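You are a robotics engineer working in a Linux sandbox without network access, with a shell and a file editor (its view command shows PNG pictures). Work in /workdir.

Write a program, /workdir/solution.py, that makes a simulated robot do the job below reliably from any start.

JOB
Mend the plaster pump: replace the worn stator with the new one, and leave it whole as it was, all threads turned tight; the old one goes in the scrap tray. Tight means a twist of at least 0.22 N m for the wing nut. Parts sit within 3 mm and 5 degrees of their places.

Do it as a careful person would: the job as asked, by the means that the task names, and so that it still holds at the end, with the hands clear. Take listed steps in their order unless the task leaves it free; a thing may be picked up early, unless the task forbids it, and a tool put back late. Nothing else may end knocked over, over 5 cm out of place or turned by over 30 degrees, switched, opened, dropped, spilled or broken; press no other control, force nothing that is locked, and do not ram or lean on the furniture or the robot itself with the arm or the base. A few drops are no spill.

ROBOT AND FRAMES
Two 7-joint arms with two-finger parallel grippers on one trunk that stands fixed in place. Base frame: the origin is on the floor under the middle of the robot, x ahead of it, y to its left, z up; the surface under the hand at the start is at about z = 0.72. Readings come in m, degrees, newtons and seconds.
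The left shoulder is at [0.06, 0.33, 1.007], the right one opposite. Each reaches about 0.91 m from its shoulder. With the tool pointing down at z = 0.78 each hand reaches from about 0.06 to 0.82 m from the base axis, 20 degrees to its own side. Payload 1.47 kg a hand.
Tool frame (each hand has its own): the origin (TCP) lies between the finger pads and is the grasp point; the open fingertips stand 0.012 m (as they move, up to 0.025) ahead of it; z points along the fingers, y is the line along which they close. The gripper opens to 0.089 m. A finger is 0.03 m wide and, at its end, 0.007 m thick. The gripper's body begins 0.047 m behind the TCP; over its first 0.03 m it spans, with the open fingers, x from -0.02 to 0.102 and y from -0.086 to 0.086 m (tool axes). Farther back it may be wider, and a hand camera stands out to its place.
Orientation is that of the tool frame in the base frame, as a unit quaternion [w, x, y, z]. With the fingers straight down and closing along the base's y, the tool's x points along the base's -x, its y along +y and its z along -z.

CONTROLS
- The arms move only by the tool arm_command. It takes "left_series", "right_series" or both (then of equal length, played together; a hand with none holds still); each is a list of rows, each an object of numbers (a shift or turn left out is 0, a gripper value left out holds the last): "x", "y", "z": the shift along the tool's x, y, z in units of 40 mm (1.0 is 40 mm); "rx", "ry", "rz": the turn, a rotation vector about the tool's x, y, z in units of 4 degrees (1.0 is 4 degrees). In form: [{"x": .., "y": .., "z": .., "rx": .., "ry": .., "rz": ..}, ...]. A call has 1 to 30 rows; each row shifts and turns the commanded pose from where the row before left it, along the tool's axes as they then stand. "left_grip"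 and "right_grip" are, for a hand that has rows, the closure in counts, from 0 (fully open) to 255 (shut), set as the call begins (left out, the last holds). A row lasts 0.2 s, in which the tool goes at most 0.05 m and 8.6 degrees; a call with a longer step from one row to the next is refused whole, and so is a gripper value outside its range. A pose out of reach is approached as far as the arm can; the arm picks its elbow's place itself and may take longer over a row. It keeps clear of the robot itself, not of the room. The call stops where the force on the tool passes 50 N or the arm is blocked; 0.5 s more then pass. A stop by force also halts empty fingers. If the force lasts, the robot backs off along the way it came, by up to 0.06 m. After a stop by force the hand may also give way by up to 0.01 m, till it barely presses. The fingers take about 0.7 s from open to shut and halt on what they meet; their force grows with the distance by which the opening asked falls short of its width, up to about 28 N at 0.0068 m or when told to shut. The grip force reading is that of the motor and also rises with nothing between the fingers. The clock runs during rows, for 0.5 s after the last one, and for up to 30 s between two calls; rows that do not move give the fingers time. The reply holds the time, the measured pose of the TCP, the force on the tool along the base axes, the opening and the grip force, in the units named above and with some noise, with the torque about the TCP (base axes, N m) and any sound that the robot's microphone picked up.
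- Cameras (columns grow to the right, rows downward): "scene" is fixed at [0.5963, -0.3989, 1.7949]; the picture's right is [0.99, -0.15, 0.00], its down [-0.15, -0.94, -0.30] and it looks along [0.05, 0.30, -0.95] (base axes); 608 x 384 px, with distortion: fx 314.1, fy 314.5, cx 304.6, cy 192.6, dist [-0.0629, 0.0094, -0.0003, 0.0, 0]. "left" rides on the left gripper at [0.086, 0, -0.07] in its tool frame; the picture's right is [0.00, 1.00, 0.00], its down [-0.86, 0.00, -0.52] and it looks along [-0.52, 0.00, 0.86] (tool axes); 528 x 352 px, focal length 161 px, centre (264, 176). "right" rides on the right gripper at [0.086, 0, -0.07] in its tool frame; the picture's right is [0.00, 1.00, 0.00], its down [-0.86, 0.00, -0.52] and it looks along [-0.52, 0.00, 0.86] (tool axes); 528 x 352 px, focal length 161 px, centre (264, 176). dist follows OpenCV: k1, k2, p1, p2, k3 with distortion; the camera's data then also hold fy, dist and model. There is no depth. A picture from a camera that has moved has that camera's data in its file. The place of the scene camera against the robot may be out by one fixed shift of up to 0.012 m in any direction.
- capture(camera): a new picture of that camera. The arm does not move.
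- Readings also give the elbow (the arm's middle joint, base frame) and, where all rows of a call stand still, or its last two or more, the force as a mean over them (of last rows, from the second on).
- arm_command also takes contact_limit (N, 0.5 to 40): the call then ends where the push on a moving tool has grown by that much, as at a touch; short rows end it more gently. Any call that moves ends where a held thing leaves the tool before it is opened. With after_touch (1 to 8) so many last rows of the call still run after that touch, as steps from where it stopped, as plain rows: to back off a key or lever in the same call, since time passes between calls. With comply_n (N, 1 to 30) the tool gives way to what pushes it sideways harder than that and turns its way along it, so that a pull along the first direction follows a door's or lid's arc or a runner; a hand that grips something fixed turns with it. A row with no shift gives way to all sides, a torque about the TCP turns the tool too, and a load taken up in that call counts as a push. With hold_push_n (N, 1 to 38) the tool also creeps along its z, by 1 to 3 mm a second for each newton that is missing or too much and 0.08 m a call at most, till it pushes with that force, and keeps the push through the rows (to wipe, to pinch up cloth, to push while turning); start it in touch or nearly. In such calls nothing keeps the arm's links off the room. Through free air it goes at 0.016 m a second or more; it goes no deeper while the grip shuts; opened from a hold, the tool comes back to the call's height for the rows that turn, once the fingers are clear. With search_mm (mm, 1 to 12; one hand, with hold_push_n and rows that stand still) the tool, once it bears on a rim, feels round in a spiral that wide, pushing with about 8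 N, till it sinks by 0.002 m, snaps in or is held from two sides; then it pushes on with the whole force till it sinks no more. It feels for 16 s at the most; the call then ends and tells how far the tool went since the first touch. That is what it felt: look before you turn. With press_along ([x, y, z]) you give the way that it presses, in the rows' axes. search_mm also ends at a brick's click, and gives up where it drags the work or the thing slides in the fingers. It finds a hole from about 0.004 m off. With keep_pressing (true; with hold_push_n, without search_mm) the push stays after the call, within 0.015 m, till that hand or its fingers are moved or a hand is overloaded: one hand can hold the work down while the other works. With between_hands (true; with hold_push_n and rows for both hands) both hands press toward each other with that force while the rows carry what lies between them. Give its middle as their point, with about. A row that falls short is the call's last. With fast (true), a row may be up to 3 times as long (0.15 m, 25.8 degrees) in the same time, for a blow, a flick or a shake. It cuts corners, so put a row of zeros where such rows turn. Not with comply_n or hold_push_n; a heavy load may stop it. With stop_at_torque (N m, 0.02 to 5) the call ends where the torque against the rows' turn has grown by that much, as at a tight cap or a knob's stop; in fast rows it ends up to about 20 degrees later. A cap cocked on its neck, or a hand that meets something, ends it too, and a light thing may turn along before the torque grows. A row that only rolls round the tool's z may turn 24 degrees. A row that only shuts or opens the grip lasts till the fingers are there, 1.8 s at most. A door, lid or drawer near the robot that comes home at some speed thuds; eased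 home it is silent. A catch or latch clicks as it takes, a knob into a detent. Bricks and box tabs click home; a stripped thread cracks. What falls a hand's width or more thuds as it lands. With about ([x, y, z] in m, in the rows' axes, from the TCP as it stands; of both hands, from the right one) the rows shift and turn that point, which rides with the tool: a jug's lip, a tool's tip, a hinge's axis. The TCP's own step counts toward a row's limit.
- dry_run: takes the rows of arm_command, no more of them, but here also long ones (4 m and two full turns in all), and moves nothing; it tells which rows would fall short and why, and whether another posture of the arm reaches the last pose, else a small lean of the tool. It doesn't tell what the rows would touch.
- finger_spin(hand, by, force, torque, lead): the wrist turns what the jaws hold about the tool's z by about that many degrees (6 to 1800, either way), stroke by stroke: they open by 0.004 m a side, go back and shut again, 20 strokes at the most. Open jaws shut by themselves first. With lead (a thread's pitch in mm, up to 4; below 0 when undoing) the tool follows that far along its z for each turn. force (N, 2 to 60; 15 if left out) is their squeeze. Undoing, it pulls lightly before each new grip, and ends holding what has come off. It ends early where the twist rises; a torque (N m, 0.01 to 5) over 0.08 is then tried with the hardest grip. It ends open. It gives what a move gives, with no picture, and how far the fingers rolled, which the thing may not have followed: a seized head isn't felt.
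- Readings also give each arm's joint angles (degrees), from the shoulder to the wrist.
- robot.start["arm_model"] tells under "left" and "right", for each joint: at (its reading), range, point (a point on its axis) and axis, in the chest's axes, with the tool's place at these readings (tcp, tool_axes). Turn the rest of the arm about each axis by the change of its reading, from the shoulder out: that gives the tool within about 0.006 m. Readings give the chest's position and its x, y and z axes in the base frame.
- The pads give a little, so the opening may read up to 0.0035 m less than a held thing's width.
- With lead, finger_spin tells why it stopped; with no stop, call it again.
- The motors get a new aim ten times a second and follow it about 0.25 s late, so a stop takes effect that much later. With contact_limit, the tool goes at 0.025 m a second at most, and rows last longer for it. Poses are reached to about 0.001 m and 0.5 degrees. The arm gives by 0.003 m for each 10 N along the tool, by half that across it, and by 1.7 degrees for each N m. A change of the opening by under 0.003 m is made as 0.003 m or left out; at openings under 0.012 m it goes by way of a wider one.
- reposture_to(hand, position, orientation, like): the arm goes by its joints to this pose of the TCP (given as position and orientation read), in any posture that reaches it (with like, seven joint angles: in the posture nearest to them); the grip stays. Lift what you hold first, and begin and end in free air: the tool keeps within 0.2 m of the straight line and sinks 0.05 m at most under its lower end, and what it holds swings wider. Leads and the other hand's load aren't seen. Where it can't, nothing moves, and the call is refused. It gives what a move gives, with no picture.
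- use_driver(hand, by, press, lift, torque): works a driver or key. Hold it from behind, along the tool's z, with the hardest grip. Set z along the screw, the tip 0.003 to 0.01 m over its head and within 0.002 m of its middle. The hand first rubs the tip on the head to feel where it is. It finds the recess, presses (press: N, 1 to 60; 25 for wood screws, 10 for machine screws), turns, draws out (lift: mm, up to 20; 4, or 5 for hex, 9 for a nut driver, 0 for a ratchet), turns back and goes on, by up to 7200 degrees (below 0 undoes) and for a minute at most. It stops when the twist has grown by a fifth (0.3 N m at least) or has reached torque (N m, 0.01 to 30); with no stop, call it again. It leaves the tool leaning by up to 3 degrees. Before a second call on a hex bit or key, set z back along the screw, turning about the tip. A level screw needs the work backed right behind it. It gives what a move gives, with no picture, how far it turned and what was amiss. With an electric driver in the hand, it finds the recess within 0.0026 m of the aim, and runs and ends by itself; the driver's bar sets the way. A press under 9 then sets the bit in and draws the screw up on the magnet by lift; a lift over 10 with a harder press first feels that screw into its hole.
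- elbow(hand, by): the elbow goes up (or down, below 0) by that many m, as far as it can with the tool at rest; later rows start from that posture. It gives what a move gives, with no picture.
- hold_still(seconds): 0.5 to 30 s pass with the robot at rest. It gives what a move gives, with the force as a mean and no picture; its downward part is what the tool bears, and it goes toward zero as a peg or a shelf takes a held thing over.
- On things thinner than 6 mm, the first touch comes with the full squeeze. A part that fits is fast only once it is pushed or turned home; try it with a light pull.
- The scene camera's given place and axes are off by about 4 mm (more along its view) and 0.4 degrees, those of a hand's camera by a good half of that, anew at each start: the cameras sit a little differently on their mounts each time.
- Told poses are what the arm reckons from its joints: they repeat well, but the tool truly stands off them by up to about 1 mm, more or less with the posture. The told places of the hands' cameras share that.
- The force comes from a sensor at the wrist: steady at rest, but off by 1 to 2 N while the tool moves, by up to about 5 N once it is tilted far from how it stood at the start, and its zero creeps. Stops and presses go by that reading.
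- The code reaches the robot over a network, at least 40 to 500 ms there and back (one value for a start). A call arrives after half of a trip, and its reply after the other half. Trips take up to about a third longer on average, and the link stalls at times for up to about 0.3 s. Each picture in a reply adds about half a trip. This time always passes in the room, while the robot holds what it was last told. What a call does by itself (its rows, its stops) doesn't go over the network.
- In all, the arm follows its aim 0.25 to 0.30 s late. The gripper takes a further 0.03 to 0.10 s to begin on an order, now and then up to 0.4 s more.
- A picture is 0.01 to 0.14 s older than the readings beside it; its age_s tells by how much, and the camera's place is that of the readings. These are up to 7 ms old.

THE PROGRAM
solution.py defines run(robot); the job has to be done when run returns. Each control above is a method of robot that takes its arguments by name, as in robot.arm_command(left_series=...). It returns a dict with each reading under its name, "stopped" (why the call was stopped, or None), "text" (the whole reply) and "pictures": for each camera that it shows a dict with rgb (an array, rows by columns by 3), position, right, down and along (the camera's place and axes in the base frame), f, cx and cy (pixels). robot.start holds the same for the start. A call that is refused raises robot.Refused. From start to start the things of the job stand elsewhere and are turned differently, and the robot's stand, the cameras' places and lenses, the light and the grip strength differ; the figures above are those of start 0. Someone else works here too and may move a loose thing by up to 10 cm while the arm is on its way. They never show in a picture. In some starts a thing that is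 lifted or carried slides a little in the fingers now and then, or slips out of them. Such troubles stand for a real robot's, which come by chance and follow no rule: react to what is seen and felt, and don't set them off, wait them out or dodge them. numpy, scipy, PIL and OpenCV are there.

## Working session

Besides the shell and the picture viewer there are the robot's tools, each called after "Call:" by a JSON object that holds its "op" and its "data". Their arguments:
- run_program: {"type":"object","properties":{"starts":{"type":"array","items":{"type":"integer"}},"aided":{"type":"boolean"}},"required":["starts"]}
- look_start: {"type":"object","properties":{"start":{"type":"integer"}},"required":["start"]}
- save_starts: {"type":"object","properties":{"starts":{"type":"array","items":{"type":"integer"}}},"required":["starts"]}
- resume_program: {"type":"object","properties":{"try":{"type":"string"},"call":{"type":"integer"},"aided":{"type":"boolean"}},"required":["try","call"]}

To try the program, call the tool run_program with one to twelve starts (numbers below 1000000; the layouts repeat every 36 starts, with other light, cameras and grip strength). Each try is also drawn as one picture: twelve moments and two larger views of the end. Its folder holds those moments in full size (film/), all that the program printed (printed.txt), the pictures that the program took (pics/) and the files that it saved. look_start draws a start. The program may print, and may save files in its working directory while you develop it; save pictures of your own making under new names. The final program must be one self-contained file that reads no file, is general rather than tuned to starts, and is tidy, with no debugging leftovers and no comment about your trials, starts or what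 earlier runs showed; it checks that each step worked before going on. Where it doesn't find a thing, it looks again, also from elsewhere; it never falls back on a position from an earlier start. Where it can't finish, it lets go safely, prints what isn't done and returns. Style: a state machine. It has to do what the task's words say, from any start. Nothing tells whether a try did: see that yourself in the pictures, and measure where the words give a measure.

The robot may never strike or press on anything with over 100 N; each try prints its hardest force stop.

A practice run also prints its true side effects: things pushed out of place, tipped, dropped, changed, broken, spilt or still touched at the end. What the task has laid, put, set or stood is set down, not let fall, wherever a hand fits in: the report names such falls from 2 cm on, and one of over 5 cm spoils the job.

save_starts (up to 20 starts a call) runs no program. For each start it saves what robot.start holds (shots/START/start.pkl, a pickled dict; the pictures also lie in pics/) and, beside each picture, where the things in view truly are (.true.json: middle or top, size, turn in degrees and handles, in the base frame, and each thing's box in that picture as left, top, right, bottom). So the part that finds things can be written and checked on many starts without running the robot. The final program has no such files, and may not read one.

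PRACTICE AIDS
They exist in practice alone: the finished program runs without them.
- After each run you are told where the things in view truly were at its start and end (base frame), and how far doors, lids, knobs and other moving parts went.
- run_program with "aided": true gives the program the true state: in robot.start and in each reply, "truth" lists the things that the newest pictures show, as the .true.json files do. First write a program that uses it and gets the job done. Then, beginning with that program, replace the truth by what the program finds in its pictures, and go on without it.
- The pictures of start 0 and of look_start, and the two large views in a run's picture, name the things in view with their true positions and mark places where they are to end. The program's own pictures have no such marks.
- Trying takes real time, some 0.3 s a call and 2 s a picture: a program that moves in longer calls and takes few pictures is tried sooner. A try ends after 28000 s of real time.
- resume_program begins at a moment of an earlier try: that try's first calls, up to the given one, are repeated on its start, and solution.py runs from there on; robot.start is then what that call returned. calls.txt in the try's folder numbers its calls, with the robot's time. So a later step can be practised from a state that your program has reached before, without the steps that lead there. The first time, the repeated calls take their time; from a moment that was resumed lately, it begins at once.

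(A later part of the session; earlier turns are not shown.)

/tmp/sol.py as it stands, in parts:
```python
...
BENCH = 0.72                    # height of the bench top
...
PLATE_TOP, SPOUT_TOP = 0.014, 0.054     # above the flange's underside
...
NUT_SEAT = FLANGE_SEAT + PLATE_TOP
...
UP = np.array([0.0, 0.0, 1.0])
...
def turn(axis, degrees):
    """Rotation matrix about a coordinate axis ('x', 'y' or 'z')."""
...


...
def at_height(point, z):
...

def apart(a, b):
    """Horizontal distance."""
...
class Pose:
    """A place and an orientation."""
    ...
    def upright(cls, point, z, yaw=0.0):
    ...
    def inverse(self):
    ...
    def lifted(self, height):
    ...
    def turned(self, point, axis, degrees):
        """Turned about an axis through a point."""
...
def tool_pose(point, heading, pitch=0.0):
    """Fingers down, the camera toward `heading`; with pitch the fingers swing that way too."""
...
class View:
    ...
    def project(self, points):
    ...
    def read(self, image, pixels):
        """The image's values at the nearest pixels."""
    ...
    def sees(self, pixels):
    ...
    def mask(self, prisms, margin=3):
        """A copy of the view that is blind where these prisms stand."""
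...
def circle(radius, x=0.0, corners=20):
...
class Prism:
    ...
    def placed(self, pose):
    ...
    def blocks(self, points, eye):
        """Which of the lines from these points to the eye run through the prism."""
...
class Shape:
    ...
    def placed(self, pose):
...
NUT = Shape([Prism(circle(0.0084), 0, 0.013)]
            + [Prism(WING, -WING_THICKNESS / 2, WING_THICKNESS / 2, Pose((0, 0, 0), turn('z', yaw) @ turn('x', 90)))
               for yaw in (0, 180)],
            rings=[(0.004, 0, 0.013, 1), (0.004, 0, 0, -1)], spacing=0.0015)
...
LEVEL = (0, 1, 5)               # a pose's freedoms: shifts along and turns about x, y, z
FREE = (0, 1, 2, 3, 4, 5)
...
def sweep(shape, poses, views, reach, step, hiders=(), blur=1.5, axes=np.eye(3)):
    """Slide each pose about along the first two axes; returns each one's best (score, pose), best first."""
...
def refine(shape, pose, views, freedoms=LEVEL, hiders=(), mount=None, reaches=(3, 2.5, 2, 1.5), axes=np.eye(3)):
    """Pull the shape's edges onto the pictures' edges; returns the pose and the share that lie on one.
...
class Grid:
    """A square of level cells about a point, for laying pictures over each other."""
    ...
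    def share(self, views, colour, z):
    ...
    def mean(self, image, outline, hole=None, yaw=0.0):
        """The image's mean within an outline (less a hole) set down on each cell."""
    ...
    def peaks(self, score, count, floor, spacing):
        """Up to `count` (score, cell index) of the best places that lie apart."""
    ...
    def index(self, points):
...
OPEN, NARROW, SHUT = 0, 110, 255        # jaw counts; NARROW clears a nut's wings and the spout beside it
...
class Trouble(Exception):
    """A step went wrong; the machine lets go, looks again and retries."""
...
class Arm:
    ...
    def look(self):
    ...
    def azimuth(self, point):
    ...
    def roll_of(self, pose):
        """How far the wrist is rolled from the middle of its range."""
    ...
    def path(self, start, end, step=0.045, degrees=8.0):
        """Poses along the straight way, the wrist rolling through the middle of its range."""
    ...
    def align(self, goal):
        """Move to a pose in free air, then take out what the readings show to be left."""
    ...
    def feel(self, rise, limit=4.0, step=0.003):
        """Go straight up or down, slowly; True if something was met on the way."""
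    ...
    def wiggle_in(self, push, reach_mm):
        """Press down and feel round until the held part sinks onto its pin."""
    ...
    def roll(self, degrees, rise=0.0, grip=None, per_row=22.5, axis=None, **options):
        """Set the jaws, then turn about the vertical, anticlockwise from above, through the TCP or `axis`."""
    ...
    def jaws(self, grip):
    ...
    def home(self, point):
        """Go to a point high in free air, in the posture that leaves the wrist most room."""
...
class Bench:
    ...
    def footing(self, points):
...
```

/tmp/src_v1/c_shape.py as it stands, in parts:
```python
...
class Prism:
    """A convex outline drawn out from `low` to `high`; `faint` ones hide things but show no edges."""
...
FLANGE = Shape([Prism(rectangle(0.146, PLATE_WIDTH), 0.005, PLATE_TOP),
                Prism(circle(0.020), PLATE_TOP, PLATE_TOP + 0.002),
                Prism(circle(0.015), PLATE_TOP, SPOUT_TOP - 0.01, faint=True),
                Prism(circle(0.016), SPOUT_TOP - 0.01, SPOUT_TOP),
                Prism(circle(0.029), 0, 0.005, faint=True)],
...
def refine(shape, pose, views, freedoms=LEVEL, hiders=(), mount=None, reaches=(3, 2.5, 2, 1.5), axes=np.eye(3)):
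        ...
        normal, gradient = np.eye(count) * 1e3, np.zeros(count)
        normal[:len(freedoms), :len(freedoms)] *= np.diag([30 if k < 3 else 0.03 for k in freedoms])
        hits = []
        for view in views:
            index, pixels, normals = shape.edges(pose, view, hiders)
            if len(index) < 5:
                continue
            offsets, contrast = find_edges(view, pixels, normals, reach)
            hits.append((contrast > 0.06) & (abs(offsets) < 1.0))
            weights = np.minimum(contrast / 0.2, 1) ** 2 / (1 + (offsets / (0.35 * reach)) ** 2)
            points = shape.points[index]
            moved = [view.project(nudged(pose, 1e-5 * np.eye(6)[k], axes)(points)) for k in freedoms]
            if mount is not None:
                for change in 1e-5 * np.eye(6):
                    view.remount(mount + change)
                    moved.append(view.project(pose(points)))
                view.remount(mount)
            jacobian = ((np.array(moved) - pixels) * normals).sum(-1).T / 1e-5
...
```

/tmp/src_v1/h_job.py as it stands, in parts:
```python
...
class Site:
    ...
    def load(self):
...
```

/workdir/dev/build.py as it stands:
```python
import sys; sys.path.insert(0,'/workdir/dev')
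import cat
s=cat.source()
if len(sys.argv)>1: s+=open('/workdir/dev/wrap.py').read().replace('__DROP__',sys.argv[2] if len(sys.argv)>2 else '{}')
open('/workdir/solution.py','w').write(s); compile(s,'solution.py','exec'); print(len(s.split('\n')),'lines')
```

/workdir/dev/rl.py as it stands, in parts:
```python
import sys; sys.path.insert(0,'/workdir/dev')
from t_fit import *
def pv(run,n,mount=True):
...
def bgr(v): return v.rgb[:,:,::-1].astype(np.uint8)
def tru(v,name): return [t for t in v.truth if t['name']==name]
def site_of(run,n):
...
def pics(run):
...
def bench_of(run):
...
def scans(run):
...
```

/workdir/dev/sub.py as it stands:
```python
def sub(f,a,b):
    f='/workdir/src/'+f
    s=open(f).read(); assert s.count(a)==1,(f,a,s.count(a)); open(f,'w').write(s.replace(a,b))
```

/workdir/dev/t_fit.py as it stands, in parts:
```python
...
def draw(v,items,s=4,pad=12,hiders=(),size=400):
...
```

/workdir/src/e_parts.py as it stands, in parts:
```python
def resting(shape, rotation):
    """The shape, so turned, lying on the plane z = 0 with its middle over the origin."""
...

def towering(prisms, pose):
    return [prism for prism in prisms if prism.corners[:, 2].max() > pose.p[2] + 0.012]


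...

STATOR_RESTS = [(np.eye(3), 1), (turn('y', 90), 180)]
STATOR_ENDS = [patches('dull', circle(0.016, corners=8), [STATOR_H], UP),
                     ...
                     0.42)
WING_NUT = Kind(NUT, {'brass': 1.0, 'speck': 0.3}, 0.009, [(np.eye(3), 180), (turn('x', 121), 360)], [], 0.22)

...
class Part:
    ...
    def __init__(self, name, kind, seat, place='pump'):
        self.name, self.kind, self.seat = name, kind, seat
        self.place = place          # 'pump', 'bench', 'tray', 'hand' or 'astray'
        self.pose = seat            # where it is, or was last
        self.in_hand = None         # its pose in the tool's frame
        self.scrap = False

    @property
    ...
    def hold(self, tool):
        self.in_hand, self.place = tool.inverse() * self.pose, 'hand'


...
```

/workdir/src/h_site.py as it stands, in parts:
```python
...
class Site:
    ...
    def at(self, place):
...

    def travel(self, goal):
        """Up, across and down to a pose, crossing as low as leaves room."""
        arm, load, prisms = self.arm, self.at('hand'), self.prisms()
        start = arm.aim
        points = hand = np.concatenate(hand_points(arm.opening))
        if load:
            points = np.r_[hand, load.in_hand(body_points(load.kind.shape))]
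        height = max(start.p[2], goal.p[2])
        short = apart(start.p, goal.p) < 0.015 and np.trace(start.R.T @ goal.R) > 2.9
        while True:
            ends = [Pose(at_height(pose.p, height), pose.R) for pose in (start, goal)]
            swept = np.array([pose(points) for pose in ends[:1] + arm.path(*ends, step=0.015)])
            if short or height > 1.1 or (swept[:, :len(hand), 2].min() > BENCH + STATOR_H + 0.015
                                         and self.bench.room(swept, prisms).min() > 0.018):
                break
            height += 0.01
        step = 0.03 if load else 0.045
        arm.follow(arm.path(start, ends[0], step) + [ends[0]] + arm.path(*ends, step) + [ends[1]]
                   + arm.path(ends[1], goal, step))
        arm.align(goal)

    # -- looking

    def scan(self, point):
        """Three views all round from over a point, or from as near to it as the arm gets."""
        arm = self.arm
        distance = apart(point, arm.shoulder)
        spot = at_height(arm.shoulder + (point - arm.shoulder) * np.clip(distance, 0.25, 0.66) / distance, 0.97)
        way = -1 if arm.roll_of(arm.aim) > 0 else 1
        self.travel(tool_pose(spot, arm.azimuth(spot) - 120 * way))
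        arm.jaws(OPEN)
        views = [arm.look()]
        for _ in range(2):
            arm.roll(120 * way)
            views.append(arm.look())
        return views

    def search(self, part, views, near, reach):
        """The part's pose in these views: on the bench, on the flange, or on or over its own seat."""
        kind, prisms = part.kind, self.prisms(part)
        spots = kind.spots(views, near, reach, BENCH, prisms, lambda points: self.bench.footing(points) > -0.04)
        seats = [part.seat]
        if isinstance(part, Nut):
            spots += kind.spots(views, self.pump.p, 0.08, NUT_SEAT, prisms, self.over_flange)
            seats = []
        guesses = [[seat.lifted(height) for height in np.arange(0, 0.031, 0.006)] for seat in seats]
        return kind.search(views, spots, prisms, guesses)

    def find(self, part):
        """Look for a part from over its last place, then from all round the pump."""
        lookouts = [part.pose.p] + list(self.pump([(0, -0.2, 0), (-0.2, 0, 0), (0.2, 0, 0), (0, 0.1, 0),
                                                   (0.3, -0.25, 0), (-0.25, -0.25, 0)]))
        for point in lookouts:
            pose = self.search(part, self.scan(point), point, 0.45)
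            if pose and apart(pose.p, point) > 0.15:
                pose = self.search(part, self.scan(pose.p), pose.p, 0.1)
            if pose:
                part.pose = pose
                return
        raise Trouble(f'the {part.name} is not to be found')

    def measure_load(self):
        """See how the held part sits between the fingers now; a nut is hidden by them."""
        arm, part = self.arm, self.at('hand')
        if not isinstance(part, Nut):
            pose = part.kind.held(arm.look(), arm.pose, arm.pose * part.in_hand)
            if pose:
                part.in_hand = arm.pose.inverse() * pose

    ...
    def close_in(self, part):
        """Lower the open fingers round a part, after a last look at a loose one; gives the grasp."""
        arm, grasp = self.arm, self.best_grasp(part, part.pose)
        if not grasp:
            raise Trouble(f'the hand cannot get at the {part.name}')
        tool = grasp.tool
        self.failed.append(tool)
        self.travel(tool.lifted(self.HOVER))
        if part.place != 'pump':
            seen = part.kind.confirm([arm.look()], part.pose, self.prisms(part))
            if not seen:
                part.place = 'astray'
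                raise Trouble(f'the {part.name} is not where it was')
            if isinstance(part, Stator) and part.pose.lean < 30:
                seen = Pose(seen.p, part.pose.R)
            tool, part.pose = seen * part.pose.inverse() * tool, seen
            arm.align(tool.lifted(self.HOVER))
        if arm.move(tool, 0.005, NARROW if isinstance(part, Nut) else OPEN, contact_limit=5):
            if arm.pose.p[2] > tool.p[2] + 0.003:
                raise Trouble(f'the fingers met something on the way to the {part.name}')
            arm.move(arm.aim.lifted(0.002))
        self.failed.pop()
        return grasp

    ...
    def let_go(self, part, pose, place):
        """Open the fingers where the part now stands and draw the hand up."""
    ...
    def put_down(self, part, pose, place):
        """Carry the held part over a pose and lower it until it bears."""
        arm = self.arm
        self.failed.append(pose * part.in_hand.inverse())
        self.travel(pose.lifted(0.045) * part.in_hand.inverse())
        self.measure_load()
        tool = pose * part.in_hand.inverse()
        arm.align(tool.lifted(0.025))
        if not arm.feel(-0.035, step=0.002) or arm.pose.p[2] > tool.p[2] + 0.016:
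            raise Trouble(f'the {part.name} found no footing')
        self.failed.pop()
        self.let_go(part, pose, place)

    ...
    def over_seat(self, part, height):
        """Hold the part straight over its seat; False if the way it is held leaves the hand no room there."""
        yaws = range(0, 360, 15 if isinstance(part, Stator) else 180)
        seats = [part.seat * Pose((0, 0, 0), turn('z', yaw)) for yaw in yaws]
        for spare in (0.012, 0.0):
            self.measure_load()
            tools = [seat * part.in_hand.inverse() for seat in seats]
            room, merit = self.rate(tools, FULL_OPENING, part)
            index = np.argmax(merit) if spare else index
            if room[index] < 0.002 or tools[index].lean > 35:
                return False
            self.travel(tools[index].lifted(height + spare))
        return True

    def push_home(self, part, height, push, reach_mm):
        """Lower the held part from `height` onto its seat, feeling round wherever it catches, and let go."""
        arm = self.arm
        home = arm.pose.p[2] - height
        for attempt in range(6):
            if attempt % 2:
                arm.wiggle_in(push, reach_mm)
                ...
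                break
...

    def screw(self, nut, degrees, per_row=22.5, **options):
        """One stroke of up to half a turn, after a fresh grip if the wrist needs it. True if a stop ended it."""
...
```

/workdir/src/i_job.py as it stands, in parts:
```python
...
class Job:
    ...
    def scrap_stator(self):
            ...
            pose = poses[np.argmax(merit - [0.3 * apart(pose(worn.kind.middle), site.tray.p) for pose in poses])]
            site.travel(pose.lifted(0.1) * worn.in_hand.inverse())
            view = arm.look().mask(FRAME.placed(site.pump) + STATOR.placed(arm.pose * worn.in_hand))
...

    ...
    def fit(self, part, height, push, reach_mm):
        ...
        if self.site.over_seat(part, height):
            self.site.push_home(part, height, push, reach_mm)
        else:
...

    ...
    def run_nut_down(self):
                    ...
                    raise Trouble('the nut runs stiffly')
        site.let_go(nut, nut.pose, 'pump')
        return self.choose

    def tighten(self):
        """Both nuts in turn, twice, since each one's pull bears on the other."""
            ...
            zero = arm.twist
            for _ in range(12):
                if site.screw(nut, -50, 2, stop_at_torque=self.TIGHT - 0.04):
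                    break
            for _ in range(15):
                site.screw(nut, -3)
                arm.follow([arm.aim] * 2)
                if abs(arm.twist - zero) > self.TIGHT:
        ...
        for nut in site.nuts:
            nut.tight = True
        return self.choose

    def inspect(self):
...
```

```bash
cd /workdir && cat > /tmp/e.py <<'EOF'
import sys,re; sys.path.insert(0,'/workdir/dev')
from sub import sub
s=open('src/e_parts.py').read()
a=s.index('def towering'); b=s.index('STATOR_RESTS =')
s=s[:a]+'''def towering(prisms, level):
    return [prism for prism in prisms if prism.corners[:, 2].max() > level + 0.012]


class Kind:
    """What a loose part looks like and the ways it can lie: (rotation, yaw period) each."""

    def __init__(self, shape, colours, girth, rests, paint, least):
        self.shape, self.colours, self.girth, self.paint, self.least = shape, colours, girth, paint, least
        self.rests = [(resting(shape, rotation), period) for rotation, period in rests]
        self.middle = (shape.corners.max(0) + shape.corners.min(0)) / 2

    def painted(self, pose, views, hiders):
        """The smallest share, over its colours, of the visible patches that show that colour."""
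        shares = [1.0]
        for colour, points, normals in self.paint:
            hits = []
            for view in views:
                eye = pose.inverse()(view.camera.p)
                sight = eye - points
                facing = (sight * normals).sum(1) / np.linalg.norm(sight, axis=1) / np.linalg.norm(normals, axis=1)
                keep = (facing > 0.25) & view.sees(view.project(pose(points)))
                for prism in self.shape.prisms:
                    keep &= ~prism.blocks(points, eye)
                for prism in hiders:
                    keep &= ~prism.blocks(pose(points), view.camera.p)
                hits += list(view.read(getattr(view, colour), view.project(pose(points[keep]))))
            if len(hits) > 3:
                shares.append(np.mean(hits))
        return min(shares)

    def settle(self, poses, views, reach, hiders, freedoms=LEVEL, axes=np.eye(3)):
        """The best (quality, pose) near these poses, or None if none is good enough."""
        step = min(0.003, self.girth / 6)
        fits = []
        for _, pose in sweep(self.shape, poses, views, reach, step, hiders, axes=axes)[:3]:
            pose, matched = refine(self.shape, pose, views, freedoms, hiders, axes=axes)
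            score = sweep(self.shape, [pose], views, 0, step, hiders, blur=0.7)[0][0]
            if matched > 0.6 and score > self.least:
                painted = self.painted(pose, views, hiders)
                fits += [(matched ** 2 * score * painted, pose)] * (painted > 0.7)
        return max(fits, key=lambda fit: fit[0], default=None)

    def confirm(self, views, expected, hiders=()):
        """The part's exact pose if it lies about as expected, else None."""
        poses = [expected.turned(expected(self.middle), UP, yaw) for yaw in (0, -8, 8)]
        fit = self.settle(poses, views, 0.012, hiders)
        return fit and fit[1]

    def held(self, view, tool, expected):
        """The part's pose between the fingers, where it can slide and swing but not much else."""
        axes = tool.R[:, [2, 0, 1]]
        poses = [expected.turned(tool.p, axes[:, 2], swing) for swing in range(-30, 31, 5)]
        fit = self.settle(poses, [view], 0.024, (), (0, 1, 2, 5), axes)
        return fit and fit[1]

    def spots(self, views, near, reach, level, hiders, odds=lambda points: 1.0):
        """Places on a level where the part's colours show, weighed by the odds of its lying there."""
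        grid = Grid(near, reach, min(0.004, self.girth / 4))
        height = level + min(self.middle[2], 0.03)
        views = [view.mask(towering(hiders, level), 1) for view in views]
        shows = sum(weight * grid.share(views, colour, height) for colour, weight in self.colours.items())
        evidence = (grid.mean(shows, circle(self.girth))
                    - 0.7 * grid.mean(shows, circle(4.5 * self.girth), circle(3 * self.girth))) * odds(grid.xy)
        return [at_height(grid.xy[index], level) for _, index in grid.peaks(evidence, 6, 0.05, 2.5 * self.girth)]

    def search(self, views, spots, hiders, guesses=(), odds=lambda points: 1.0):
        """The part's pose at one of these spots, however it lies, or near one of the guesses; else None."""
        fits = [self.settle([Pose.upright(spot, spot[2], yaw) * rest
                             for rest, period in self.rests for yaw in np.arange(0, period, 12)],
                            views, 1.3 * self.girth, hiders, FREE) for spot in spots]
        fits = [fit for fit in fits if fit and fit[1](self.shape.corners)[:, 2].min() > BENCH - 0.005
                and all(prism.distance(fit[1](self.shape.corners)).min() > -0.004 for prism in hiders)]
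        fits += [self.settle(poses, views, self.girth, hiders, FREE) for poses in guesses]
        best = max(filter(None, fits), key=lambda fit: fit[0] * odds(fit[1](self.middle)[:2]), default=None)
        return best and best[1]


class SmallKind(Kind):
    """A part too small and shiny to be told by patches of paint."""

    def painted(self, pose, views, hiders):
        """By how much its colours show more within its outline than round about."""
        prisms, contrasts = self.shape.placed(pose), []
        for view in views:
            shows = sum(weight * getattr(view, colour) for colour, weight in self.colours.items())
            view = view.mask(towering(hiders, pose.p[2]), 1)
            clear = [view.mask(prisms, margin).usable > 0 for margin in (0, 2, 8)]
            inside, around = (view.usable > 0) & ~clear[0], clear[1] & ~clear[2]
            if inside.sum() > 20 and around.sum() > 40:
                contrasts.append(shows[inside].mean() - 2 * shows[around].mean())
        return 2 * sum(contrasts) / (len(contrasts) + 0.3)


'''+s[b:]
s=s.replace("WING_NUT = Kind(NUT, {'brass': 1.0, 'speck': 0.3}, 0.009, [(np.eye(3), 180), (turn('x', 121), 360)], [], 0.22)",
"WING_NUT = SmallKind(NUT, {'brass': 1.0, 'speck': 0.3}, 0.009, [(np.eye(3), 180), (turn('x', 121), 360)], [], 0.22)")
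open('src/e_parts.py','w').write(s)

s=open('src/h_site.py').read()
a=s.index('    def scan('); b=s.index('    def measure_load')
s=s[:a]+'''    def scan(self, point):
        """Three views all round from over a point, or from as near to it as the arm gets."""
        arm = self.arm
        distance = apart(point, arm.shoulder)
        spot = arm.shoulder + (point - arm.shoulder) * np.clip(distance, 0.25, 0.66) / distance
        spot[2] = 0.97 if self.bench.footing(spot) > 0.03 else 1.03
        way = -1 if arm.roll_of(arm.aim) > 0 else 1
        self.travel(tool_pose(spot, arm.azimuth(spot) - 120 * way), exactly=False)
        arm.jaws(OPEN)
        views = [arm.look()]
        for _ in range(2):
            arm.roll(120 * way)
            views.append(arm.look())
        return views

    def search(self, part, views, near, reach):
        """The part's pose in these views: on the bench, on the flange, or on or over its own seat."""
        def odds(points):
            weight = np.interp(self.bench.footing(points), [-0.05, -0.04, 0.003, 0.008], [0, 0.35, 0.35, 1])
            for spot in part.not_at:
                weight = weight * np.where(np.linalg.norm(points - spot[:2], axis=-1) < 0.02, 0.5, 1)
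            return weight / (1 + (np.linalg.norm(points - near[:2], axis=-1) / 0.3) ** 2)

        kind, prisms = part.kind, self.prisms(part)
        spots = kind.spots(views, near, reach, BENCH, prisms, odds)
        seats = [part.seat]
        if isinstance(part, Nut):
            spots += kind.spots(views, self.pump.p, 0.08, NUT_SEAT, prisms, self.over_flange)[:3]
            seats = []
        guesses = [[seat.lifted(height) for height in np.arange(0, 0.031, 0.006)] for seat in seats]
        return kind.search(views, spots, prisms, guesses, odds)

    def find(self, part):
        """Look for a part from over its last place, then from all round the pump."""
        lookouts = [part.pose.p] + list(self.pump([(0, -0.2, 0), (-0.2, 0, 0), (0.2, 0, 0), (0, 0.1, 0),
                                                   (0.3, -0.25, 0), (-0.25, -0.25, 0)]))
        for point in lookouts:
            pose = self.search(part, self.scan(point), point, 0.45)
            if pose and apart(pose.p, point) > 0.13:
                part.not_at.append(pose.p)
                pose = self.search(part, self.scan(pose.p), pose.p, 0.1)
            if pose:
                part.pose = pose
                return
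        raise Trouble(f'the {part.name} is not to be found')

'''+s[b:]
a=s.index('    def push_home('); b=s.index('    def screw')
s=s[:a]+'''    def push_home(self, part, push, reach_mm):
        """Lower the held part onto its seat, feeling round wherever it catches, and let go once it is seen home."""
        def gap():
            return (arm.pose * part.in_hand).p[2] - part.seat.p[2]

        arm = self.arm
        for attempt in range(7):
            if attempt % 2:
                arm.wiggle_in(push, reach_mm)
            else:
                arm.feel(-gap() - 0.008, push, 0.004)
            self.measure_load()
            if abs(gap()) < 0.0025:
                return self.let_go(part, part.seat, 'pump')
        raise Trouble(f'the {part.name} does not go home')

'''+s[b:]
open('src/h_site.py','w').write(s)
sub('h_site.py','def travel(self, goal):','def travel(self, goal, exactly=True):')
sub('h_site.py','''                   + arm.path(ends[1], goal, step))
        arm.align(goal)''','''                   + arm.path(ends[1], goal, step))
        if exactly:
            arm.align(goal)''')
sub('h_site.py','''                part.place = 'astray'
                raise Trouble(f'the {part.name} is not where it was')''','''                part.place = 'astray'
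                part.not_at.append(part.pose.p)
                raise Trouble(f'the {part.name} is not where it was')''')
sub('h_site.py',"        self.travel(tool.lifted(self.HOVER))\n","        self.travel(tool.lifted(self.HOVER), exactly=part.place == 'pump')\n")
sub('h_site.py',"        self.travel(pose.lifted(0.045) * part.in_hand.inverse())\n","        self.travel(pose.lifted(0.045) * part.in_hand.inverse(), exactly=False)\n")
sub('h_site.py',"            self.travel(tools[index].lifted(height + spare))\n","            self.travel(tools[index].lifted(height + spare), exactly=not spare)\n")
sub('e_parts.py',"        self.scrap = False\n","        self.not_at = []            # where it seemed to be, but was not seen from nearer by\n        self.scrap = False\n")
sub('e_parts.py',"        self.in_hand, self.place = tool.inverse() * self.pose, 'hand'\n","        self.in_hand, self.place, self.not_at = tool.inverse() * self.pose, 'hand', []\n")
sub('i_job.py',"self.site.push_home(part, height, push, reach_mm)","self.site.push_home(part, push, reach_mm)")
sub('i_job.py',"site.travel(pose.lifted(0.1) * worn.in_hand.inverse())","site.travel(pose.lifted(0.1) * worn.in_hand.inverse(), exactly=False)")
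sub('i_job.py','''            for _ in range(12):
                if site.screw(nut, -50, 2, stop_at_torque=self.TIGHT - 0.04):
                    break
            for _ in range(15):
                site.screw(nut, -3)
''','''            for _ in range(0 if nut.tight else 12):
                if site.screw(nut, -50, 2, stop_at_torque=self.TIGHT - 0.04):
                    break
            for _ in range(20):
                site.screw(nut, -2 if nut.tight else -3)
''')
sub('i_job.py','''            site.let_go(nut, nut.pose, 'pump')
        for nut in site.nuts:
            nut.tight = True
''','''            nut.tight = True
            site.let_go(nut, nut.pose, 'pump')
''')
EOF
python3 /tmp/e.py; cat > dev/t_nut.py <<'EOF'
import sys; sys.path.insert(0,'/workdir/dev')
from rl import *
N={'flange':'outlet flange'}
for run in [d.split('/')[-1] for a in sys.argv[1:] for d in sorted(glob.glob('/workdir/runs/'+a+'*'))]:
  for ns in scans(run):
    s=site_of(run,ns[0]); part=s.at('astray')
    if not part: continue
    V=[pv(run,n) for n in ns]; s.bench=bench_of(run); k=part.kind
    T={tuple(t['centre']):t for v in V for t in tru(v,N.get(part.name,part.name))}
    near=np.mean([v.camera.p for v in V],0); t0=time.time()
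    p=s.search(part,V,near,0.45); pr=s.prisms(part)
    res='none'
    if p:
        m=S.refine(k.shape,p,V,S.FREE,pr,reaches=(1.5,))[1]; s2=S.sweep(k.shape,[p],V,0,0.0015,pr,blur=0.7)[0][0]
        res='%s m%.2f s%.2f p%.2f tilt%.0f err%.0f'%(p(k.middle).round(3),m,s2,k.painted(p,V,pr),np.degrees(np.arccos(p.R[2,2])),1e3*min([np.linalg.norm(p(k.middle)-c) for c in T]+[9]))
    print(run,ns[0],part.name,near[:2].round(2),[(t['centre'],t['tilt']) for t in T.values()],'->',res,'%.0fs'%(time.time()-t0))
EOF
python3 dev/t_nut.py 018; cat > /tmp/v.py <<'EOF'
import sys; sys.path.insert(0,'/workdir/dev')
from rl import *
out=[]
for run in [d.split('/')[-1] for d in sorted(glob.glob('/workdir/runs/018*'))]:
    for n,w in pics(run):
        if not(w.startswith('start_nut') and 'close_in' in w): continue
        v=pv(run,n); s=site_of(run,n); part=[x for x in s.nuts if x.place!='pump'][0]; pr=s.prisms(part); k=part.kind
        p=k.confirm([v],part.pose,pr)
        out.append('m%.2f s%.2f p%.2f'%(S.refine(k.shape,p,[v],S.LEVEL,pr,reaches=(1.5,))[1],S.sweep(k.shape,[p],[v],0,0.0015,pr,blur=0.7)[0][0],k.painted(p,[v],pr)) if p else f'FAIL {run} {n}')
print(out)
EOF
python3 /tmp/v.py
```

```text
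018_start1 142 new stator [ 0.7 -0.2] [([0.743, -0.181, 0.77], 0)] -> [ 0.744 -0.181  0.77 ] m0.92 s0.77 p1.00 tilt0 err1 2sTraceback (most recent call last):
  File "/workdir/dev/t_nut.py", line 11, in <module>
    p=s.search(part,V,near,0.45); pr=s.prisms(part)
  File "/tmp/sol.py", line 1099, in search
    return kind.search(views, spots, prisms, guesses, odds)
           ~~~~~~~~~~~^^^^^^^^^^^^^^^^^^^^^^^^^^^^^^^^^^^^^
  File "/tmp/sol.py", line 613, in search
    fits = [self.settle([Pose.upright(spot, spot[2], yaw) * rest
            ~~~~~~~~~~~^^^^^^^^^^^^^^^^^^^^^^^^^^^^^^^^^^^^^^^^^
                         for rest, period in self.rests for yaw in np.arange(0, period, 12)],
                         ^^^^^^^^^^^^^^^^^^^^^^^^^^^^^^^^^^^^^^^^^^^^^^^^^^^^^^^^^^^^^^^^^^^^
                        views, 1.3 * self.girth, hiders, FREE) for spot in spots]
                        ^^^^^^^^^^^^^^^^^^^^^^^^^^^^^^^^^^^^^^
  File "/tmp/sol.py", line 585, in settle
    fits += [(matched ** 2 * score * painted, pose)] * (painted > 0.7)
            ~~~~~~~~~~~~~~~~~~~~~~~~~~~~~~~~~~~~~~~~~^~~~~~~~~~~~~~~~~
TypeError: can't multiply sequence by non-int of type 'numpy.bool'
Traceback (most recent call last):
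  File "/tmp/v.py", line 8, in <module>
    p=k.confirm([v],part.pose,pr)
  File "/tmp/sol.py", line 591, in confirm
    fit = self.settle(poses, views, 0.012, hiders)
  File "/tmp/sol.py", line 585, in settle
    fits += [(matched ** 2 * score * painted, pose)] * (painted > 0.7)
            ~~~~~~~~~~~~~~~~~~~~~~~~~~~~~~~~~~~~~~~~~^~~~~~~~~~~~~~~~~
TypeError: can't multiply sequence by non-int of type 'numpy.bool'
```

```bash
cd /workdir && cat > /tmp/e.py <<'EOF'
import sys,re; sys.path.insert(0,'/workdir/dev')
from sub import sub
sub('e_parts.py','''            if matched > 0.6 and score > self.least:
                painted = self.painted(pose, views, hiders)
                fits += [(matched ** 2 * score * painted, pose)] * (painted > 0.7)
''','''            painted = self.painted(pose, views, hiders) if matched > 0.6 and score > self.least else 0
            if painted > 0.7:
                fits.append((matched ** 2 * score * painted, pose))
''')
EOF
python3 /tmp/e.py; python3 dev/t_nut.py 018; python3 /tmp/v.py
```

```text
018_start1 142 new stator [ 0.7 -0.2] [([0.743, -0.181, 0.77], 0)] -> [ 0.744 -0.181  0.77 ] m0.92 s0.77 p1.00 tilt0 err1 2s
018_start5 217 wing nut [ 0.56 -0.2 ] [([0.555, -0.207, 0.731], 0), ([0.465, -0.159, 0.731], 0)] -> [ 0.556 -0.206  0.732] m0.92 s0.26 p1.23 tilt3 err1 7s
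018_start5 226 wing nut [ 0.7  -0.49] [([0.555, -0.207, 0.731], 0), ([0.465, -0.159, 0.731], 0)] -> [ 0.68  -0.088  0.732] m0.71 s0.53 p0.87 tilt129 err173 5s
018_start5 237 wing nut [ 0.71 -0.45] [([0.555, -0.207, 0.731], 0), ([0.465, -0.159, 0.731], 0)] -> [ 0.555 -0.202  0.728] m0.89 s0.38 p1.53 tilt7 err6 5s
018_start5 246 wing nut [ 0.55 -0.2 ] [([0.555, -0.207, 0.731], 0), ([0.465, -0.159, 0.731], 0)] -> [ 0.556 -0.206  0.732] m0.87 s0.29 p1.25 tilt3 err2 7s
018_start8 119 worn stator [0.56 0.42] [([0.565, 0.415, 0.796], 0)] -> [0.563 0.415 0.797] m0.97 s0.66 p1.00 tilt0 err2 3s
018_start8 201 wing nut [0.56 0.29] [([0.56, 0.291, 0.731], 0), ([0.663, 0.289, 0.731], 0)] -> [0.559 0.29  0.731] m0.84 s0.25 p1.28 tilt2 err1 6s
018_start8 210 wing nut [0.56 0.21] [([0.56, 0.291, 0.731], 0), ([0.663, 0.289, 0.731], 0)] -> [0.559 0.29  0.731] m0.87 s0.34 p1.51 tilt1 err1 6s
018_start8 219 wing nut [0.21 0.64] [([0.56, 0.291, 0.731], 0), ([0.663, 0.289, 0.731], 0)] -> [0.552 0.296 0.73 ] m0.74 s0.32 p1.41 tilt3 err10 5s
018_start8 228 wing nut [0.36 0.42] [([0.56, 0.291, 0.731], 0), ([0.663, 0.289, 0.731], 0)] -> [0.558 0.291 0.732] m0.85 s0.35 p1.21 tilt2 err3 7s
018_start8 237 wing nut [0.71 0.41] [([0.56, 0.291, 0.731], 0), ([0.663, 0.289, 0.731], 0)] -> [0.559 0.292 0.733] m0.86 s0.43 p1.78 tilt1 err2 7s
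018_start8 246 wing nut [0.56 0.29] [([0.56, 0.291, 0.731], 0), ([0.663, 0.289, 0.731], 0)] -> [0.559 0.29  0.732] m0.84 s0.26 p1.21 tilt1 err1 7s
['m0.93 s0.41 p1.47', 'm0.95 s0.48 p1.05', 'm0.97 s0.46 p1.57', 'm0.86 s0.44 p1.47', 'm0.87 s0.44 p1.46', 'm0.92 s0.47 p1.32', 'm0.97 s0.45 p1.62', 'm0.87 s0.41 p1.42', 'm0.89 s0.47 p1.64', 'm0.95 s0.45 p1.65', 'm0.85 s0.36 p1.07', 'm0.96 s0.51 p1.59', 'm0.95 s0.48 p1.64', 'm0.91 s0.43 p1.61', 'm0.89 s0.44 p1.58', 'm0.95 s0.48 p1.64', 'm0.92 s0.45 p1.40', 'm0.89 s0.47 p0.86']
```

```bash
cd /workdir && cat > /tmp/e.py <<'EOF'
import sys,re; sys.path.insert(0,'/workdir/dev')
from sub import sub
sub('e_parts.py','fits.append((matched ** 2 * score * painted, pose))','fits.append((matched ** 3 * math.sqrt(score) * painted, pose))')
sub('e_parts.py','shows[inside].mean() - 2 * shows','shows[inside].mean() - 1.5 * shows')
sub('e_parts.py','360)], [], 0.22)','360)], [], 0.18)')
EOF
python3 /tmp/e.py; cat > /tmp/v.py <<'EOF'
import sys; sys.path.insert(0,'/workdir/dev')
from rl import *
run='018_start8'; n=175
recs={r[0]:r for r in pickle.load(open(f'/workdir/runs/{run}/recs.pkl','rb'))}
v=pv(run,n); s=site_of(run,n); part=s.at('hand'); r=recs[max(k for k in recs if k<n)]; tool=S.Pose(r[3],r[4]); k=part.kind
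e=tool*part.in_hand; axes=tool.R[:,[2,0,1]]
for sc,p in S.sweep(k.shape,[e.turned(tool.p,axes[:,2],w) for w in range(-30,31,5)],[v],0.024,0.003,(),axes=axes)[:3]:
    p,m=S.refine(k.shape,p,[v],(0,1,2,5),(),axes=axes); print(sc,m,S.sweep(k.shape,[p],[v],0,1,(),blur=0.7)[0][0],k.painted(p,[v],()))
cv2.imwrite('/tmp/a.png',grid([bgr(v),vis(v),draw(v,[(k.shape,p)],size=352)],3))
EOF
python3 /tmp/v.py
```

```text
0.2590352019692222 0.5859030837004405 0.4448001902869462 1.0
0.24028744171278477 0.48214285714285715 0.3144897794516951 1.0
0.21466182242622692 0.3623693379790941 0.2691617371427645 1.0
```

View /tmp/a.png

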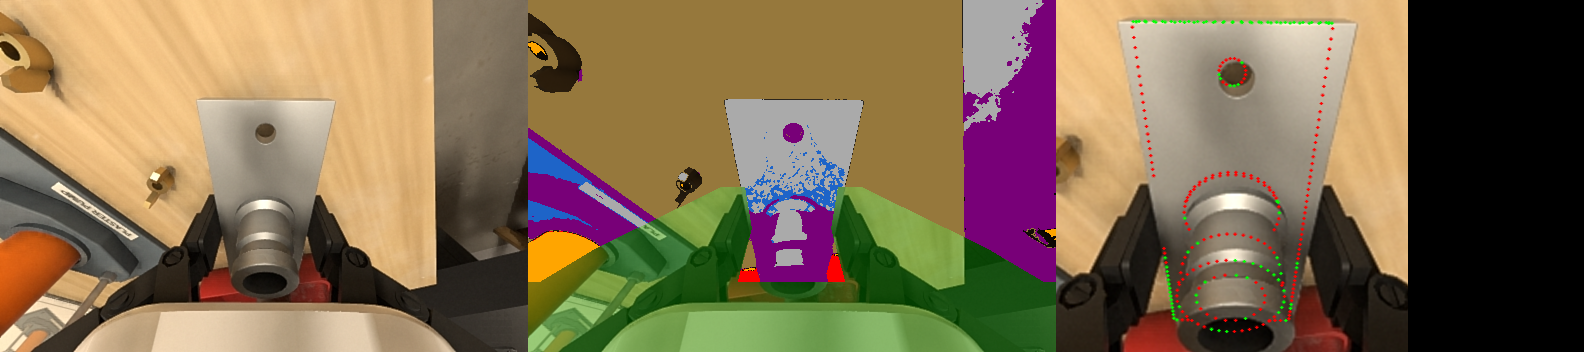

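```bash
cd /workdir && cat > /tmp/e.py <<'EOF'
import sys,re; sys.path.insert(0,'/workdir/dev')
from sub import sub
sub('e_parts.py','freedoms=LEVEL, axes=np.eye(3)):\n        """The best','freedoms=LEVEL, axes=np.eye(3), blur=1.5):\n        """The best')
sub('e_parts.py','''step, hiders, axes=axes)[:3]:
            pose, matched = refine(self.shape, pose, views, freedoms, hiders, axes=axes)''','''step, hiders, blur, axes)[:3]:
            pose, matched = refine(self.shape, pose, views, freedoms, hiders, axes=axes,
                                   reaches=np.arange(2 * blur, 1.4, -0.5))''')
sub('e_parts.py','(), (0, 1, 2, 5), axes)','(), (0, 1, 2, 5), axes, 2.5)')
EOF
python3 /tmp/e.py; python3 dev/t_held.py 018 | cut -c1-200; python3 dev/build.py dev "{'wing nut':0.5,'new stator':0.7,'worn stator':0.5,'flange':0.5}"
```

```text
018_start0 fl[ 0 -1  1] fl[0 0 1] wo[1 0 1] ne[ 1 -1  1] ne[ 1 -1  1] fl[0 0 1] fl[ 0 -1  1]
018_start1 fl[1 0 1] fl[0 0 0] wo[1 1 1] ne[0 0 1] ne[1 1 1] ne[1 0 1] fl[0 1 0] fl[1 0 1]
018_start3 fl[ 1 -2  1] fl[ 1 -1  0] wo[ 2 -2  1] ne[ 1 -2  1] ne[ 2 -2  2] fl[ 1 -1  1] fl[ 1 -1  1]
018_start4 fl[ 0 -1  1] fl[0 0 1] wo[1 0 2] ne[0 1 2] ne[ 0 -1  2] fl[0 0 1] fl[0 0 0]
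018_start5 fl[0 2 1] fl[-1  2  1] wo[-1  2  1] ne[0 2 1] ne[-1  2  1] fl[-2  1  1] fl[0 2 1] fl[0 2 1] flFAIL189 fl[-1  2  1]
018_start7 fl[0 1 0] fl[0 0 1] wo[0 0 1] ne[ 0 -1  2] ne[ 1 -1  2] fl[0 0 1] fl[ 0 -1  1]
018_start8 fl[-2  0  1] fl[-1  0  0] wo[0 0 1] ne[-1  0  1] ne[-1  0  1] fl[-1 -1  1] fl[-1  0  1]
018_start9 fl[ 1 -2  1] fl[ 0 -1  2] wo[2 0 1] ne[ 0 -1  0] ne[ 0 -1  1] fl[ 2 -1  4] flFAIL160
1598 lines
```

```bash
cd /workdir && cat > /tmp/v.py <<'EOF'
import sys; sys.path.insert(0,'/workdir/dev')
from rl import *
ims=[]
for run,n in (('018_start5',189),('018_start9',160),('018_start8',175)):
    recs={r[0]:r for r in pickle.load(open(f'/workdir/runs/{run}/recs.pkl','rb'))}
    v=pv(run,n); s=site_of(run,n); part=s.at('hand'); r=recs[max(k for k in recs if k<n)]; tool=S.Pose(r[3],r[4]); k=part.kind
    e=tool*part.in_hand; axes=tool.R[:,[2,0,1]]; print(run,part.in_hand.p.round(4))
    ims.append(draw(v,[(k.shape,e)],size=352))
    for sc,p0 in S.sweep(k.shape,[e.turned(tool.p,axes[:,2],w) for w in range(-30,31,5)],[v],0.024,0.003,(),2.5,axes)[:3]+[(0,e)]:
        p,m=S.refine(k.shape,p0,[v],(0,1,2,5),(),axes=axes,reaches=np.arange(5,1.4,-.5)); print('  %.2f m%.2f s%.2f'%(sc,m,S.sweep(k.shape,[p],[v],0,1,(),blur=0.7)[0][0]),(tool.inverse()*p0).p.round(4),'%.0f'%p0.lean,(tool.inverse()*p).p.round(4),'%.0f'%p.lean)
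    ims.append(draw(v,[(k.shape,p)],size=352))
cv2.imwrite('/tmp/a.png',grid(ims,4))
EOF
python3 /tmp/v.py
```

```text
018_start5 [-0.0002  0.0001  0.0228]
  0.28 m0.59 s0.48 [-0.0002  0.0001  0.0228] 0 [-0.0003 -0.0009  0.0225] 0
  0.26 m0.59 s0.40 [-0.0022  0.0001  0.0257] 5 [-0.0021 -0.0008  0.0258] 6
  0.24 m0.57 s0.56 [0.0018 0.0001 0.0257] 5 [ 0.0003 -0.001   0.0222] 0
  0.00 m0.59 s0.48 [-0.0002  0.0001  0.0228] 0 [-0.0003 -0.0009  0.0225] 0
018_start9 [-0.0001  0.      0.0223]
  0.30 m0.55 s0.43 [-0.0001  0.      0.0223] 0 [-0.0004  0.0001  0.0216] 1
  0.27 m0.57 s0.43 [0.0018 0.     0.0252] 5 [-0.      0.0001  0.0218] 0
  0.24 m0.48 s0.32 [-0.002   0.      0.0252] 5 [-0.0024 -0.0003  0.0239] 7
  0.00 m0.55 s0.43 [-0.0001  0.      0.0223] 0 [-0.0004  0.0001  0.0216] 1
018_start8 [ 0.0009 -0.0006  0.0231]
  0.23 m0.72 s0.45 [ 0.0009 -0.0006  0.0231] 0 [0.0007 0.0012 0.0226] 0
  0.22 m0.70 s0.45 [ 0.0029 -0.0006  0.0259] 5 [0.0008 0.0012 0.0226] 0
  0.18 m0.55 s0.37 [-0.0011 -0.0006  0.0261] 5 [-0.0006  0.001   0.0257] 5
  0.00 m0.72 s0.45 [ 0.0009 -0.0006  0.0231] 0 [0.0007 0.0012 0.0226] 0
```

View /tmp/a.png

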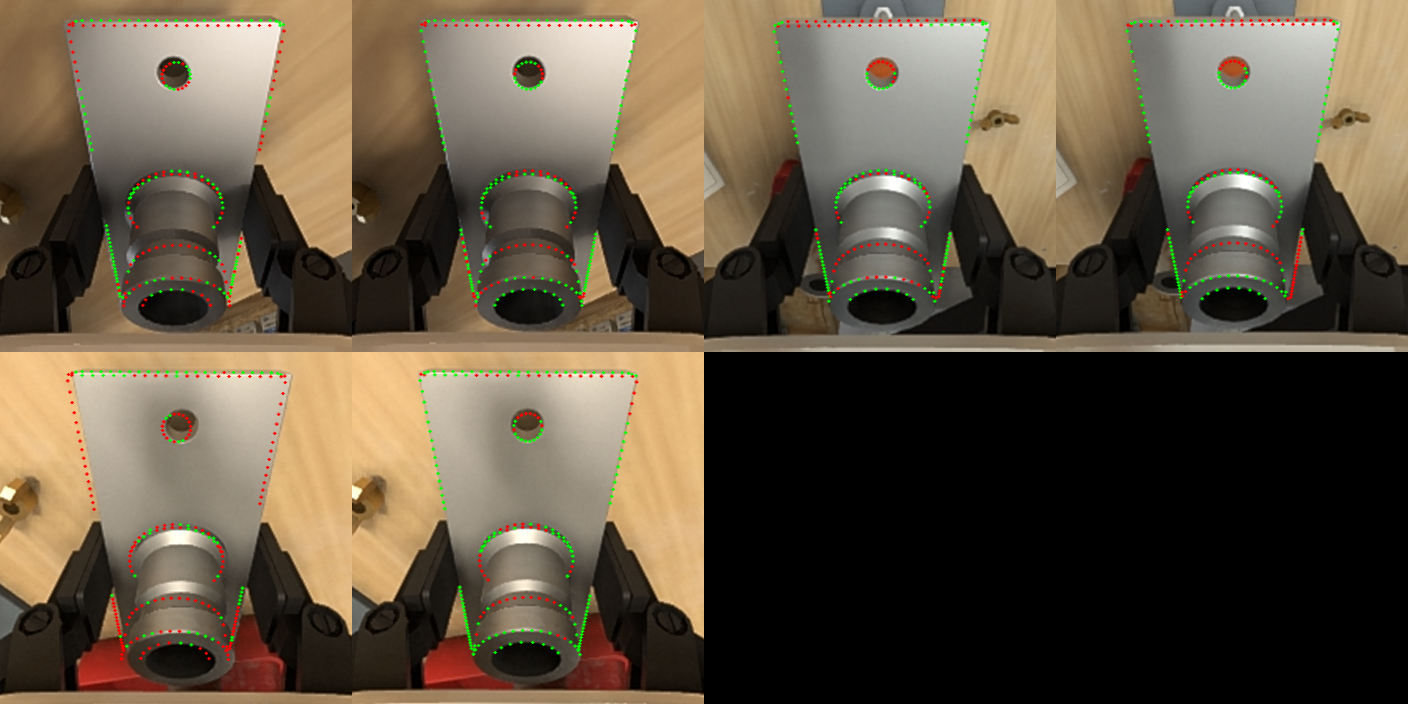

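```bash
cd /workdir && cat > /tmp/e.py <<'EOF'
import sys,re; sys.path.insert(0,'/workdir/dev')
from sub import sub
sub('c_shape.py','''            hits.append((contrast > 0.06) & (abs(offsets) < 1.0))
''','''            slack = max(1.0, 0.0009 * view.focal[0] / np.linalg.norm(view.camera.p - pose.p))
            hits.append((contrast > 0.06) & (abs(offsets) < slack))
''')
sub('c_shape.py',"PLATE_TOP, SPOUT_TOP - 0.01, faint","PLATE_TOP, SPOUT_TOP - 0.016, faint")
sub('c_shape.py',"SPOUT_TOP - 0.01, SPOUT_TOP)","SPOUT_TOP - 0.016, SPOUT_TOP)")
sub('c_shape.py',"Prism(circle(0.020), PLATE_TOP, PLATE_TOP + 0.002)","Prism(circle(0.020), PLATE_TOP, PLATE_TOP + 0.001)")
EOF
python3 /tmp/e.py; python3 /tmp/v.py; python3 dev/t_held.py 018 017| cut -c1-200; python3 dev/build.py dev "{'wing nut':0.5,'new stator':0.7,'worn stator':0.5,'flange':0.5}"
```

```text
018_start5 [-0.0002  0.0001  0.0228]
  0.29 m0.67 s0.54 [-0.0002  0.0001  0.0228] 0 [ 0.0001 -0.0009  0.0225] 0
  0.24 m0.56 s0.36 [-0.0022  0.0001  0.0257] 5 [-0.0021 -0.0008  0.0259] 6
  0.24 m0.65 s0.57 [0.0018 0.0001 0.0257] 5 [ 0.0005 -0.0009  0.0224] 0
  0.00 m0.67 s0.54 [-0.0002  0.0001  0.0228] 0 [ 0.0001 -0.0009  0.0225] 0
018_start9 [-0.0001  0.      0.0223]
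  0.30 m0.66 s0.44 [-0.0001  0.      0.0223] 0 [-0.0003  0.0002  0.0216] 1
  0.26 m0.68 s0.47 [0.0018 0.     0.0252] 5 [0.0002 0.0001 0.0219] 0
  0.24 m0.68 s0.43 [-0.002   0.      0.0222] 5 [-0.001   0.0002  0.02  ] 4
  0.00 m0.66 s0.44 [-0.0001  0.      0.0223] 0 [-0.0003  0.0002  0.0216] 1
018_start8 [ 0.0009 -0.0006  0.0231]
  0.23 m0.80 s0.48 [ 0.0009 -0.0006  0.0231] 0 [0.0009 0.0012 0.0227] 0
  0.21 m0.78 s0.48 [ 0.0029 -0.0006  0.0259] 5 [0.0009 0.0012 0.0227] 0
  0.18 m0.79 s0.48 [-0.0011 -0.0006  0.0231] 5 [0.0009 0.0012 0.0226] 1
  0.00 m0.80 s0.48 [ 0.0009 -0.0006  0.0231] 0 [0.0009 0.0012 0.0227] 0
018_start0 fl[ 0 -1  1] fl[0 0 1] wo[1 0 1] ne[ 1 -1  1] ne[ 1 -1  1] fl[0 0 0] fl[ 0 -1  1]
018_start1 fl[1 0 1] fl[0 0 0] wo[1 1 1] ne[0 0 1] ne[1 1 1] ne[1 0 1] fl[0 1 0] fl[1 0 1]
018_start3 fl[ 1 -2  1] fl[ 1 -1  0] wo[ 2 -2  1] ne[ 1 -2  1] ne[ 2 -2  2] fl[ 1 -1  1] fl[ 1 -1  0]
018_start4 fl[ 0 -1  1] fl[0 0 1] wo[1 0 2] ne[0 1 2] ne[ 0 -1  2] fl[0 0 1] fl[0 0 0]
018_start5 fl[0 2 1] fl[-1  2  1] wo[-1  2  1] ne[0 2 1] ne[-1  2  1] fl[-1  1  1] fl[0 2 1] fl[0 2 1] fl[0 2 1] fl[1 0 6]
018_start7 fl[0 0 0] fl[0 0 1] wo[0 0 1] ne[ 0 -1  2] ne[ 1 -1  2] fl[0 0 1] fl[ 0 -1  0]
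018_start8 fl[-2  0  0] fl[-1  0  0] wo[0 0 1] ne[-1  0  1] ne[-1  0  1] fl[-1 -1  0] fl[-1  0  1]
018_start9 fl[ 1 -2  1] fl[ 0 -1  1] wo[2 0 1] ne[ 0 -1  0] ne[ 0 -1  1] fl[ 2 -1  5] fl[ 1 -1  1]
1599 linesTraceback (most recent call last):
  File "/workdir/dev/t_held.py", line 7, in <module>
    v=pv(run,n); s=site_of(run,n); part=s.at('hand'); r=recs[max(k for k in recs if k<n)]; tool=S.Pose(r[3],r[4])
                   ~~~~~~~^^^^^^^
  File "/workdir/dev/rl.py", line 10, in site_of
    r=pickle.load(open(f'/workdir/runs/{run}/p{n:03d}.pkl','rb'))['site']
      ~~~~~~~~~~~~~~~~~~~~~~~~~~~~~~~~~~~~~~~~~~~~~~~~~~~~~~~~~~~^^^^^^^^
KeyError: 'site'
```

```bash
cd /workdir && cat > /tmp/v.py <<'EOF'
import sys; sys.path.insert(0,'/workdir/dev')
from rl import *
ims=[]
for run,n in (('018_start5',192),('018_start9',157),('018_start8',175)):
    P=[m for m,w in pics(run) if 'measure' in w]; n=min(P,key=lambda m:abs(m-n))
    recs={r[0]:r for r in pickle.load(open(f'/workdir/runs/{run}/recs.pkl','rb'))}
    v=pv(run,n); s=site_of(run,n); part=s.at('hand'); r=recs[max(k for k in recs if k<n)]; tool=S.Pose(r[3],r[4]); k=part.kind
    e=tool*part.in_hand; axes=tool.R[:,[2,0,1]]; print(run,n,part.in_hand.p.round(4))
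    best=[]
    for sc,p0 in S.sweep(k.shape,[e.turned(tool.p,axes[:,2],w) for w in range(-30,31,5)],[v],0.024,0.003,(),2.5,axes)[:5]+[(0,e)]:
        p,m=S.refine(k.shape,p0,[v],(0,1,2,5),(),axes=axes,reaches=np.arange(5,1.4,-.5)); s2=S.sweep(k.shape,[p],[v],0,1,(),blur=0.7)[0][0]; print('  %.2f m%.2f s%.2f'%(sc,m,s2),(tool.inverse()*p0).p.round(4),'%.0f'%p0.lean,(tool.inverse()*p).p.round(4),'%.0f'%p.lean); best.append((p.lean,p))
    ims.append(draw(v,[(k.shape,min(best,key=lambda b:b[0])[1])],size=640,pad=4))
cv2.imwrite('/tmp/a.png',grid([i[:,100:540] for i in ims],3))
EOF
python3 /tmp/v.py
```

```text
018_start5 192 [-0.0005 -0.0008  0.0229]
  0.34 m0.73 s0.58 [-0.0005 -0.0008  0.0259] 0 [-0.0002 -0.0011  0.0257] 1
  0.29 m0.70 s0.54 [-0.0025 -0.0008  0.0258] 5 [-0.0004 -0.0011  0.0258] 1
  0.28 m0.76 s0.48 [-0.0014 -0.0008  0.0194] 10 [-0.0016 -0.0009  0.0202] 8
  0.27 m0.81 s0.57 [ 0.0015 -0.0008  0.0288] 5 [ 0.0003 -0.0011  0.0255] 1
  0.22 m0.48 s0.32 [-0.0034 -0.0008  0.019 ] 15 [-0.0025 -0.0008  0.0177] 15
  0.00 m0.62 s0.37 [-0.0005 -0.0008  0.0229] 0 [-0.0006 -0.0009  0.0248] 0
018_start9 156 [0.0003 0.0004 0.0229]
  0.29 m0.67 s0.47 [0.0003 0.0004 0.0229] 0 [0.0002 0.0001 0.022 ] 1
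  0.25 m0.68 s0.47 [-0.0017  0.0004  0.0228] 5 [0.0002 0.0001 0.0219] 1
  0.24 m0.71 s0.44 [-0.0007  0.0004  0.0166] 10 [-0.0006 -0.0001  0.0178] 7
  0.23 m0.66 s0.48 [0.0023 0.0004 0.0258] 5 [0.0005 0.0001 0.0219] 1
  0.19 m0.50 s0.30 [-0.0026  0.0004  0.0192] 15 [-0.0012  0.0004  0.0102] 21
  0.00 m0.67 s0.47 [0.0003 0.0004 0.0229] 0 [0.0002 0.0001 0.022 ] 1
018_start8 175 [ 0.0009 -0.0006  0.0231]
  0.23 m0.80 s0.48 [ 0.0009 -0.0006  0.0231] 0 [0.0009 0.0012 0.0227] 0
  0.21 m0.78 s0.48 [ 0.0029 -0.0006  0.0259] 5 [0.0009 0.0012 0.0227] 0
  0.18 m0.79 s0.48 [-0.0011 -0.0006  0.0231] 5 [0.0009 0.0012 0.0226] 1
  0.16 m0.64 s0.34 [-0.0001 -0.0006  0.0169] 10 [0.0001 0.0009 0.0175] 7
  0.16 m0.77 s0.46 [ 0.0049 -0.0006  0.0256] 10 [0.0008 0.0012 0.0227] 0
  0.00 m0.80 s0.48 [ 0.0009 -0.0006  0.0231] 0 [0.0009 0.0012 0.0227] 0
```

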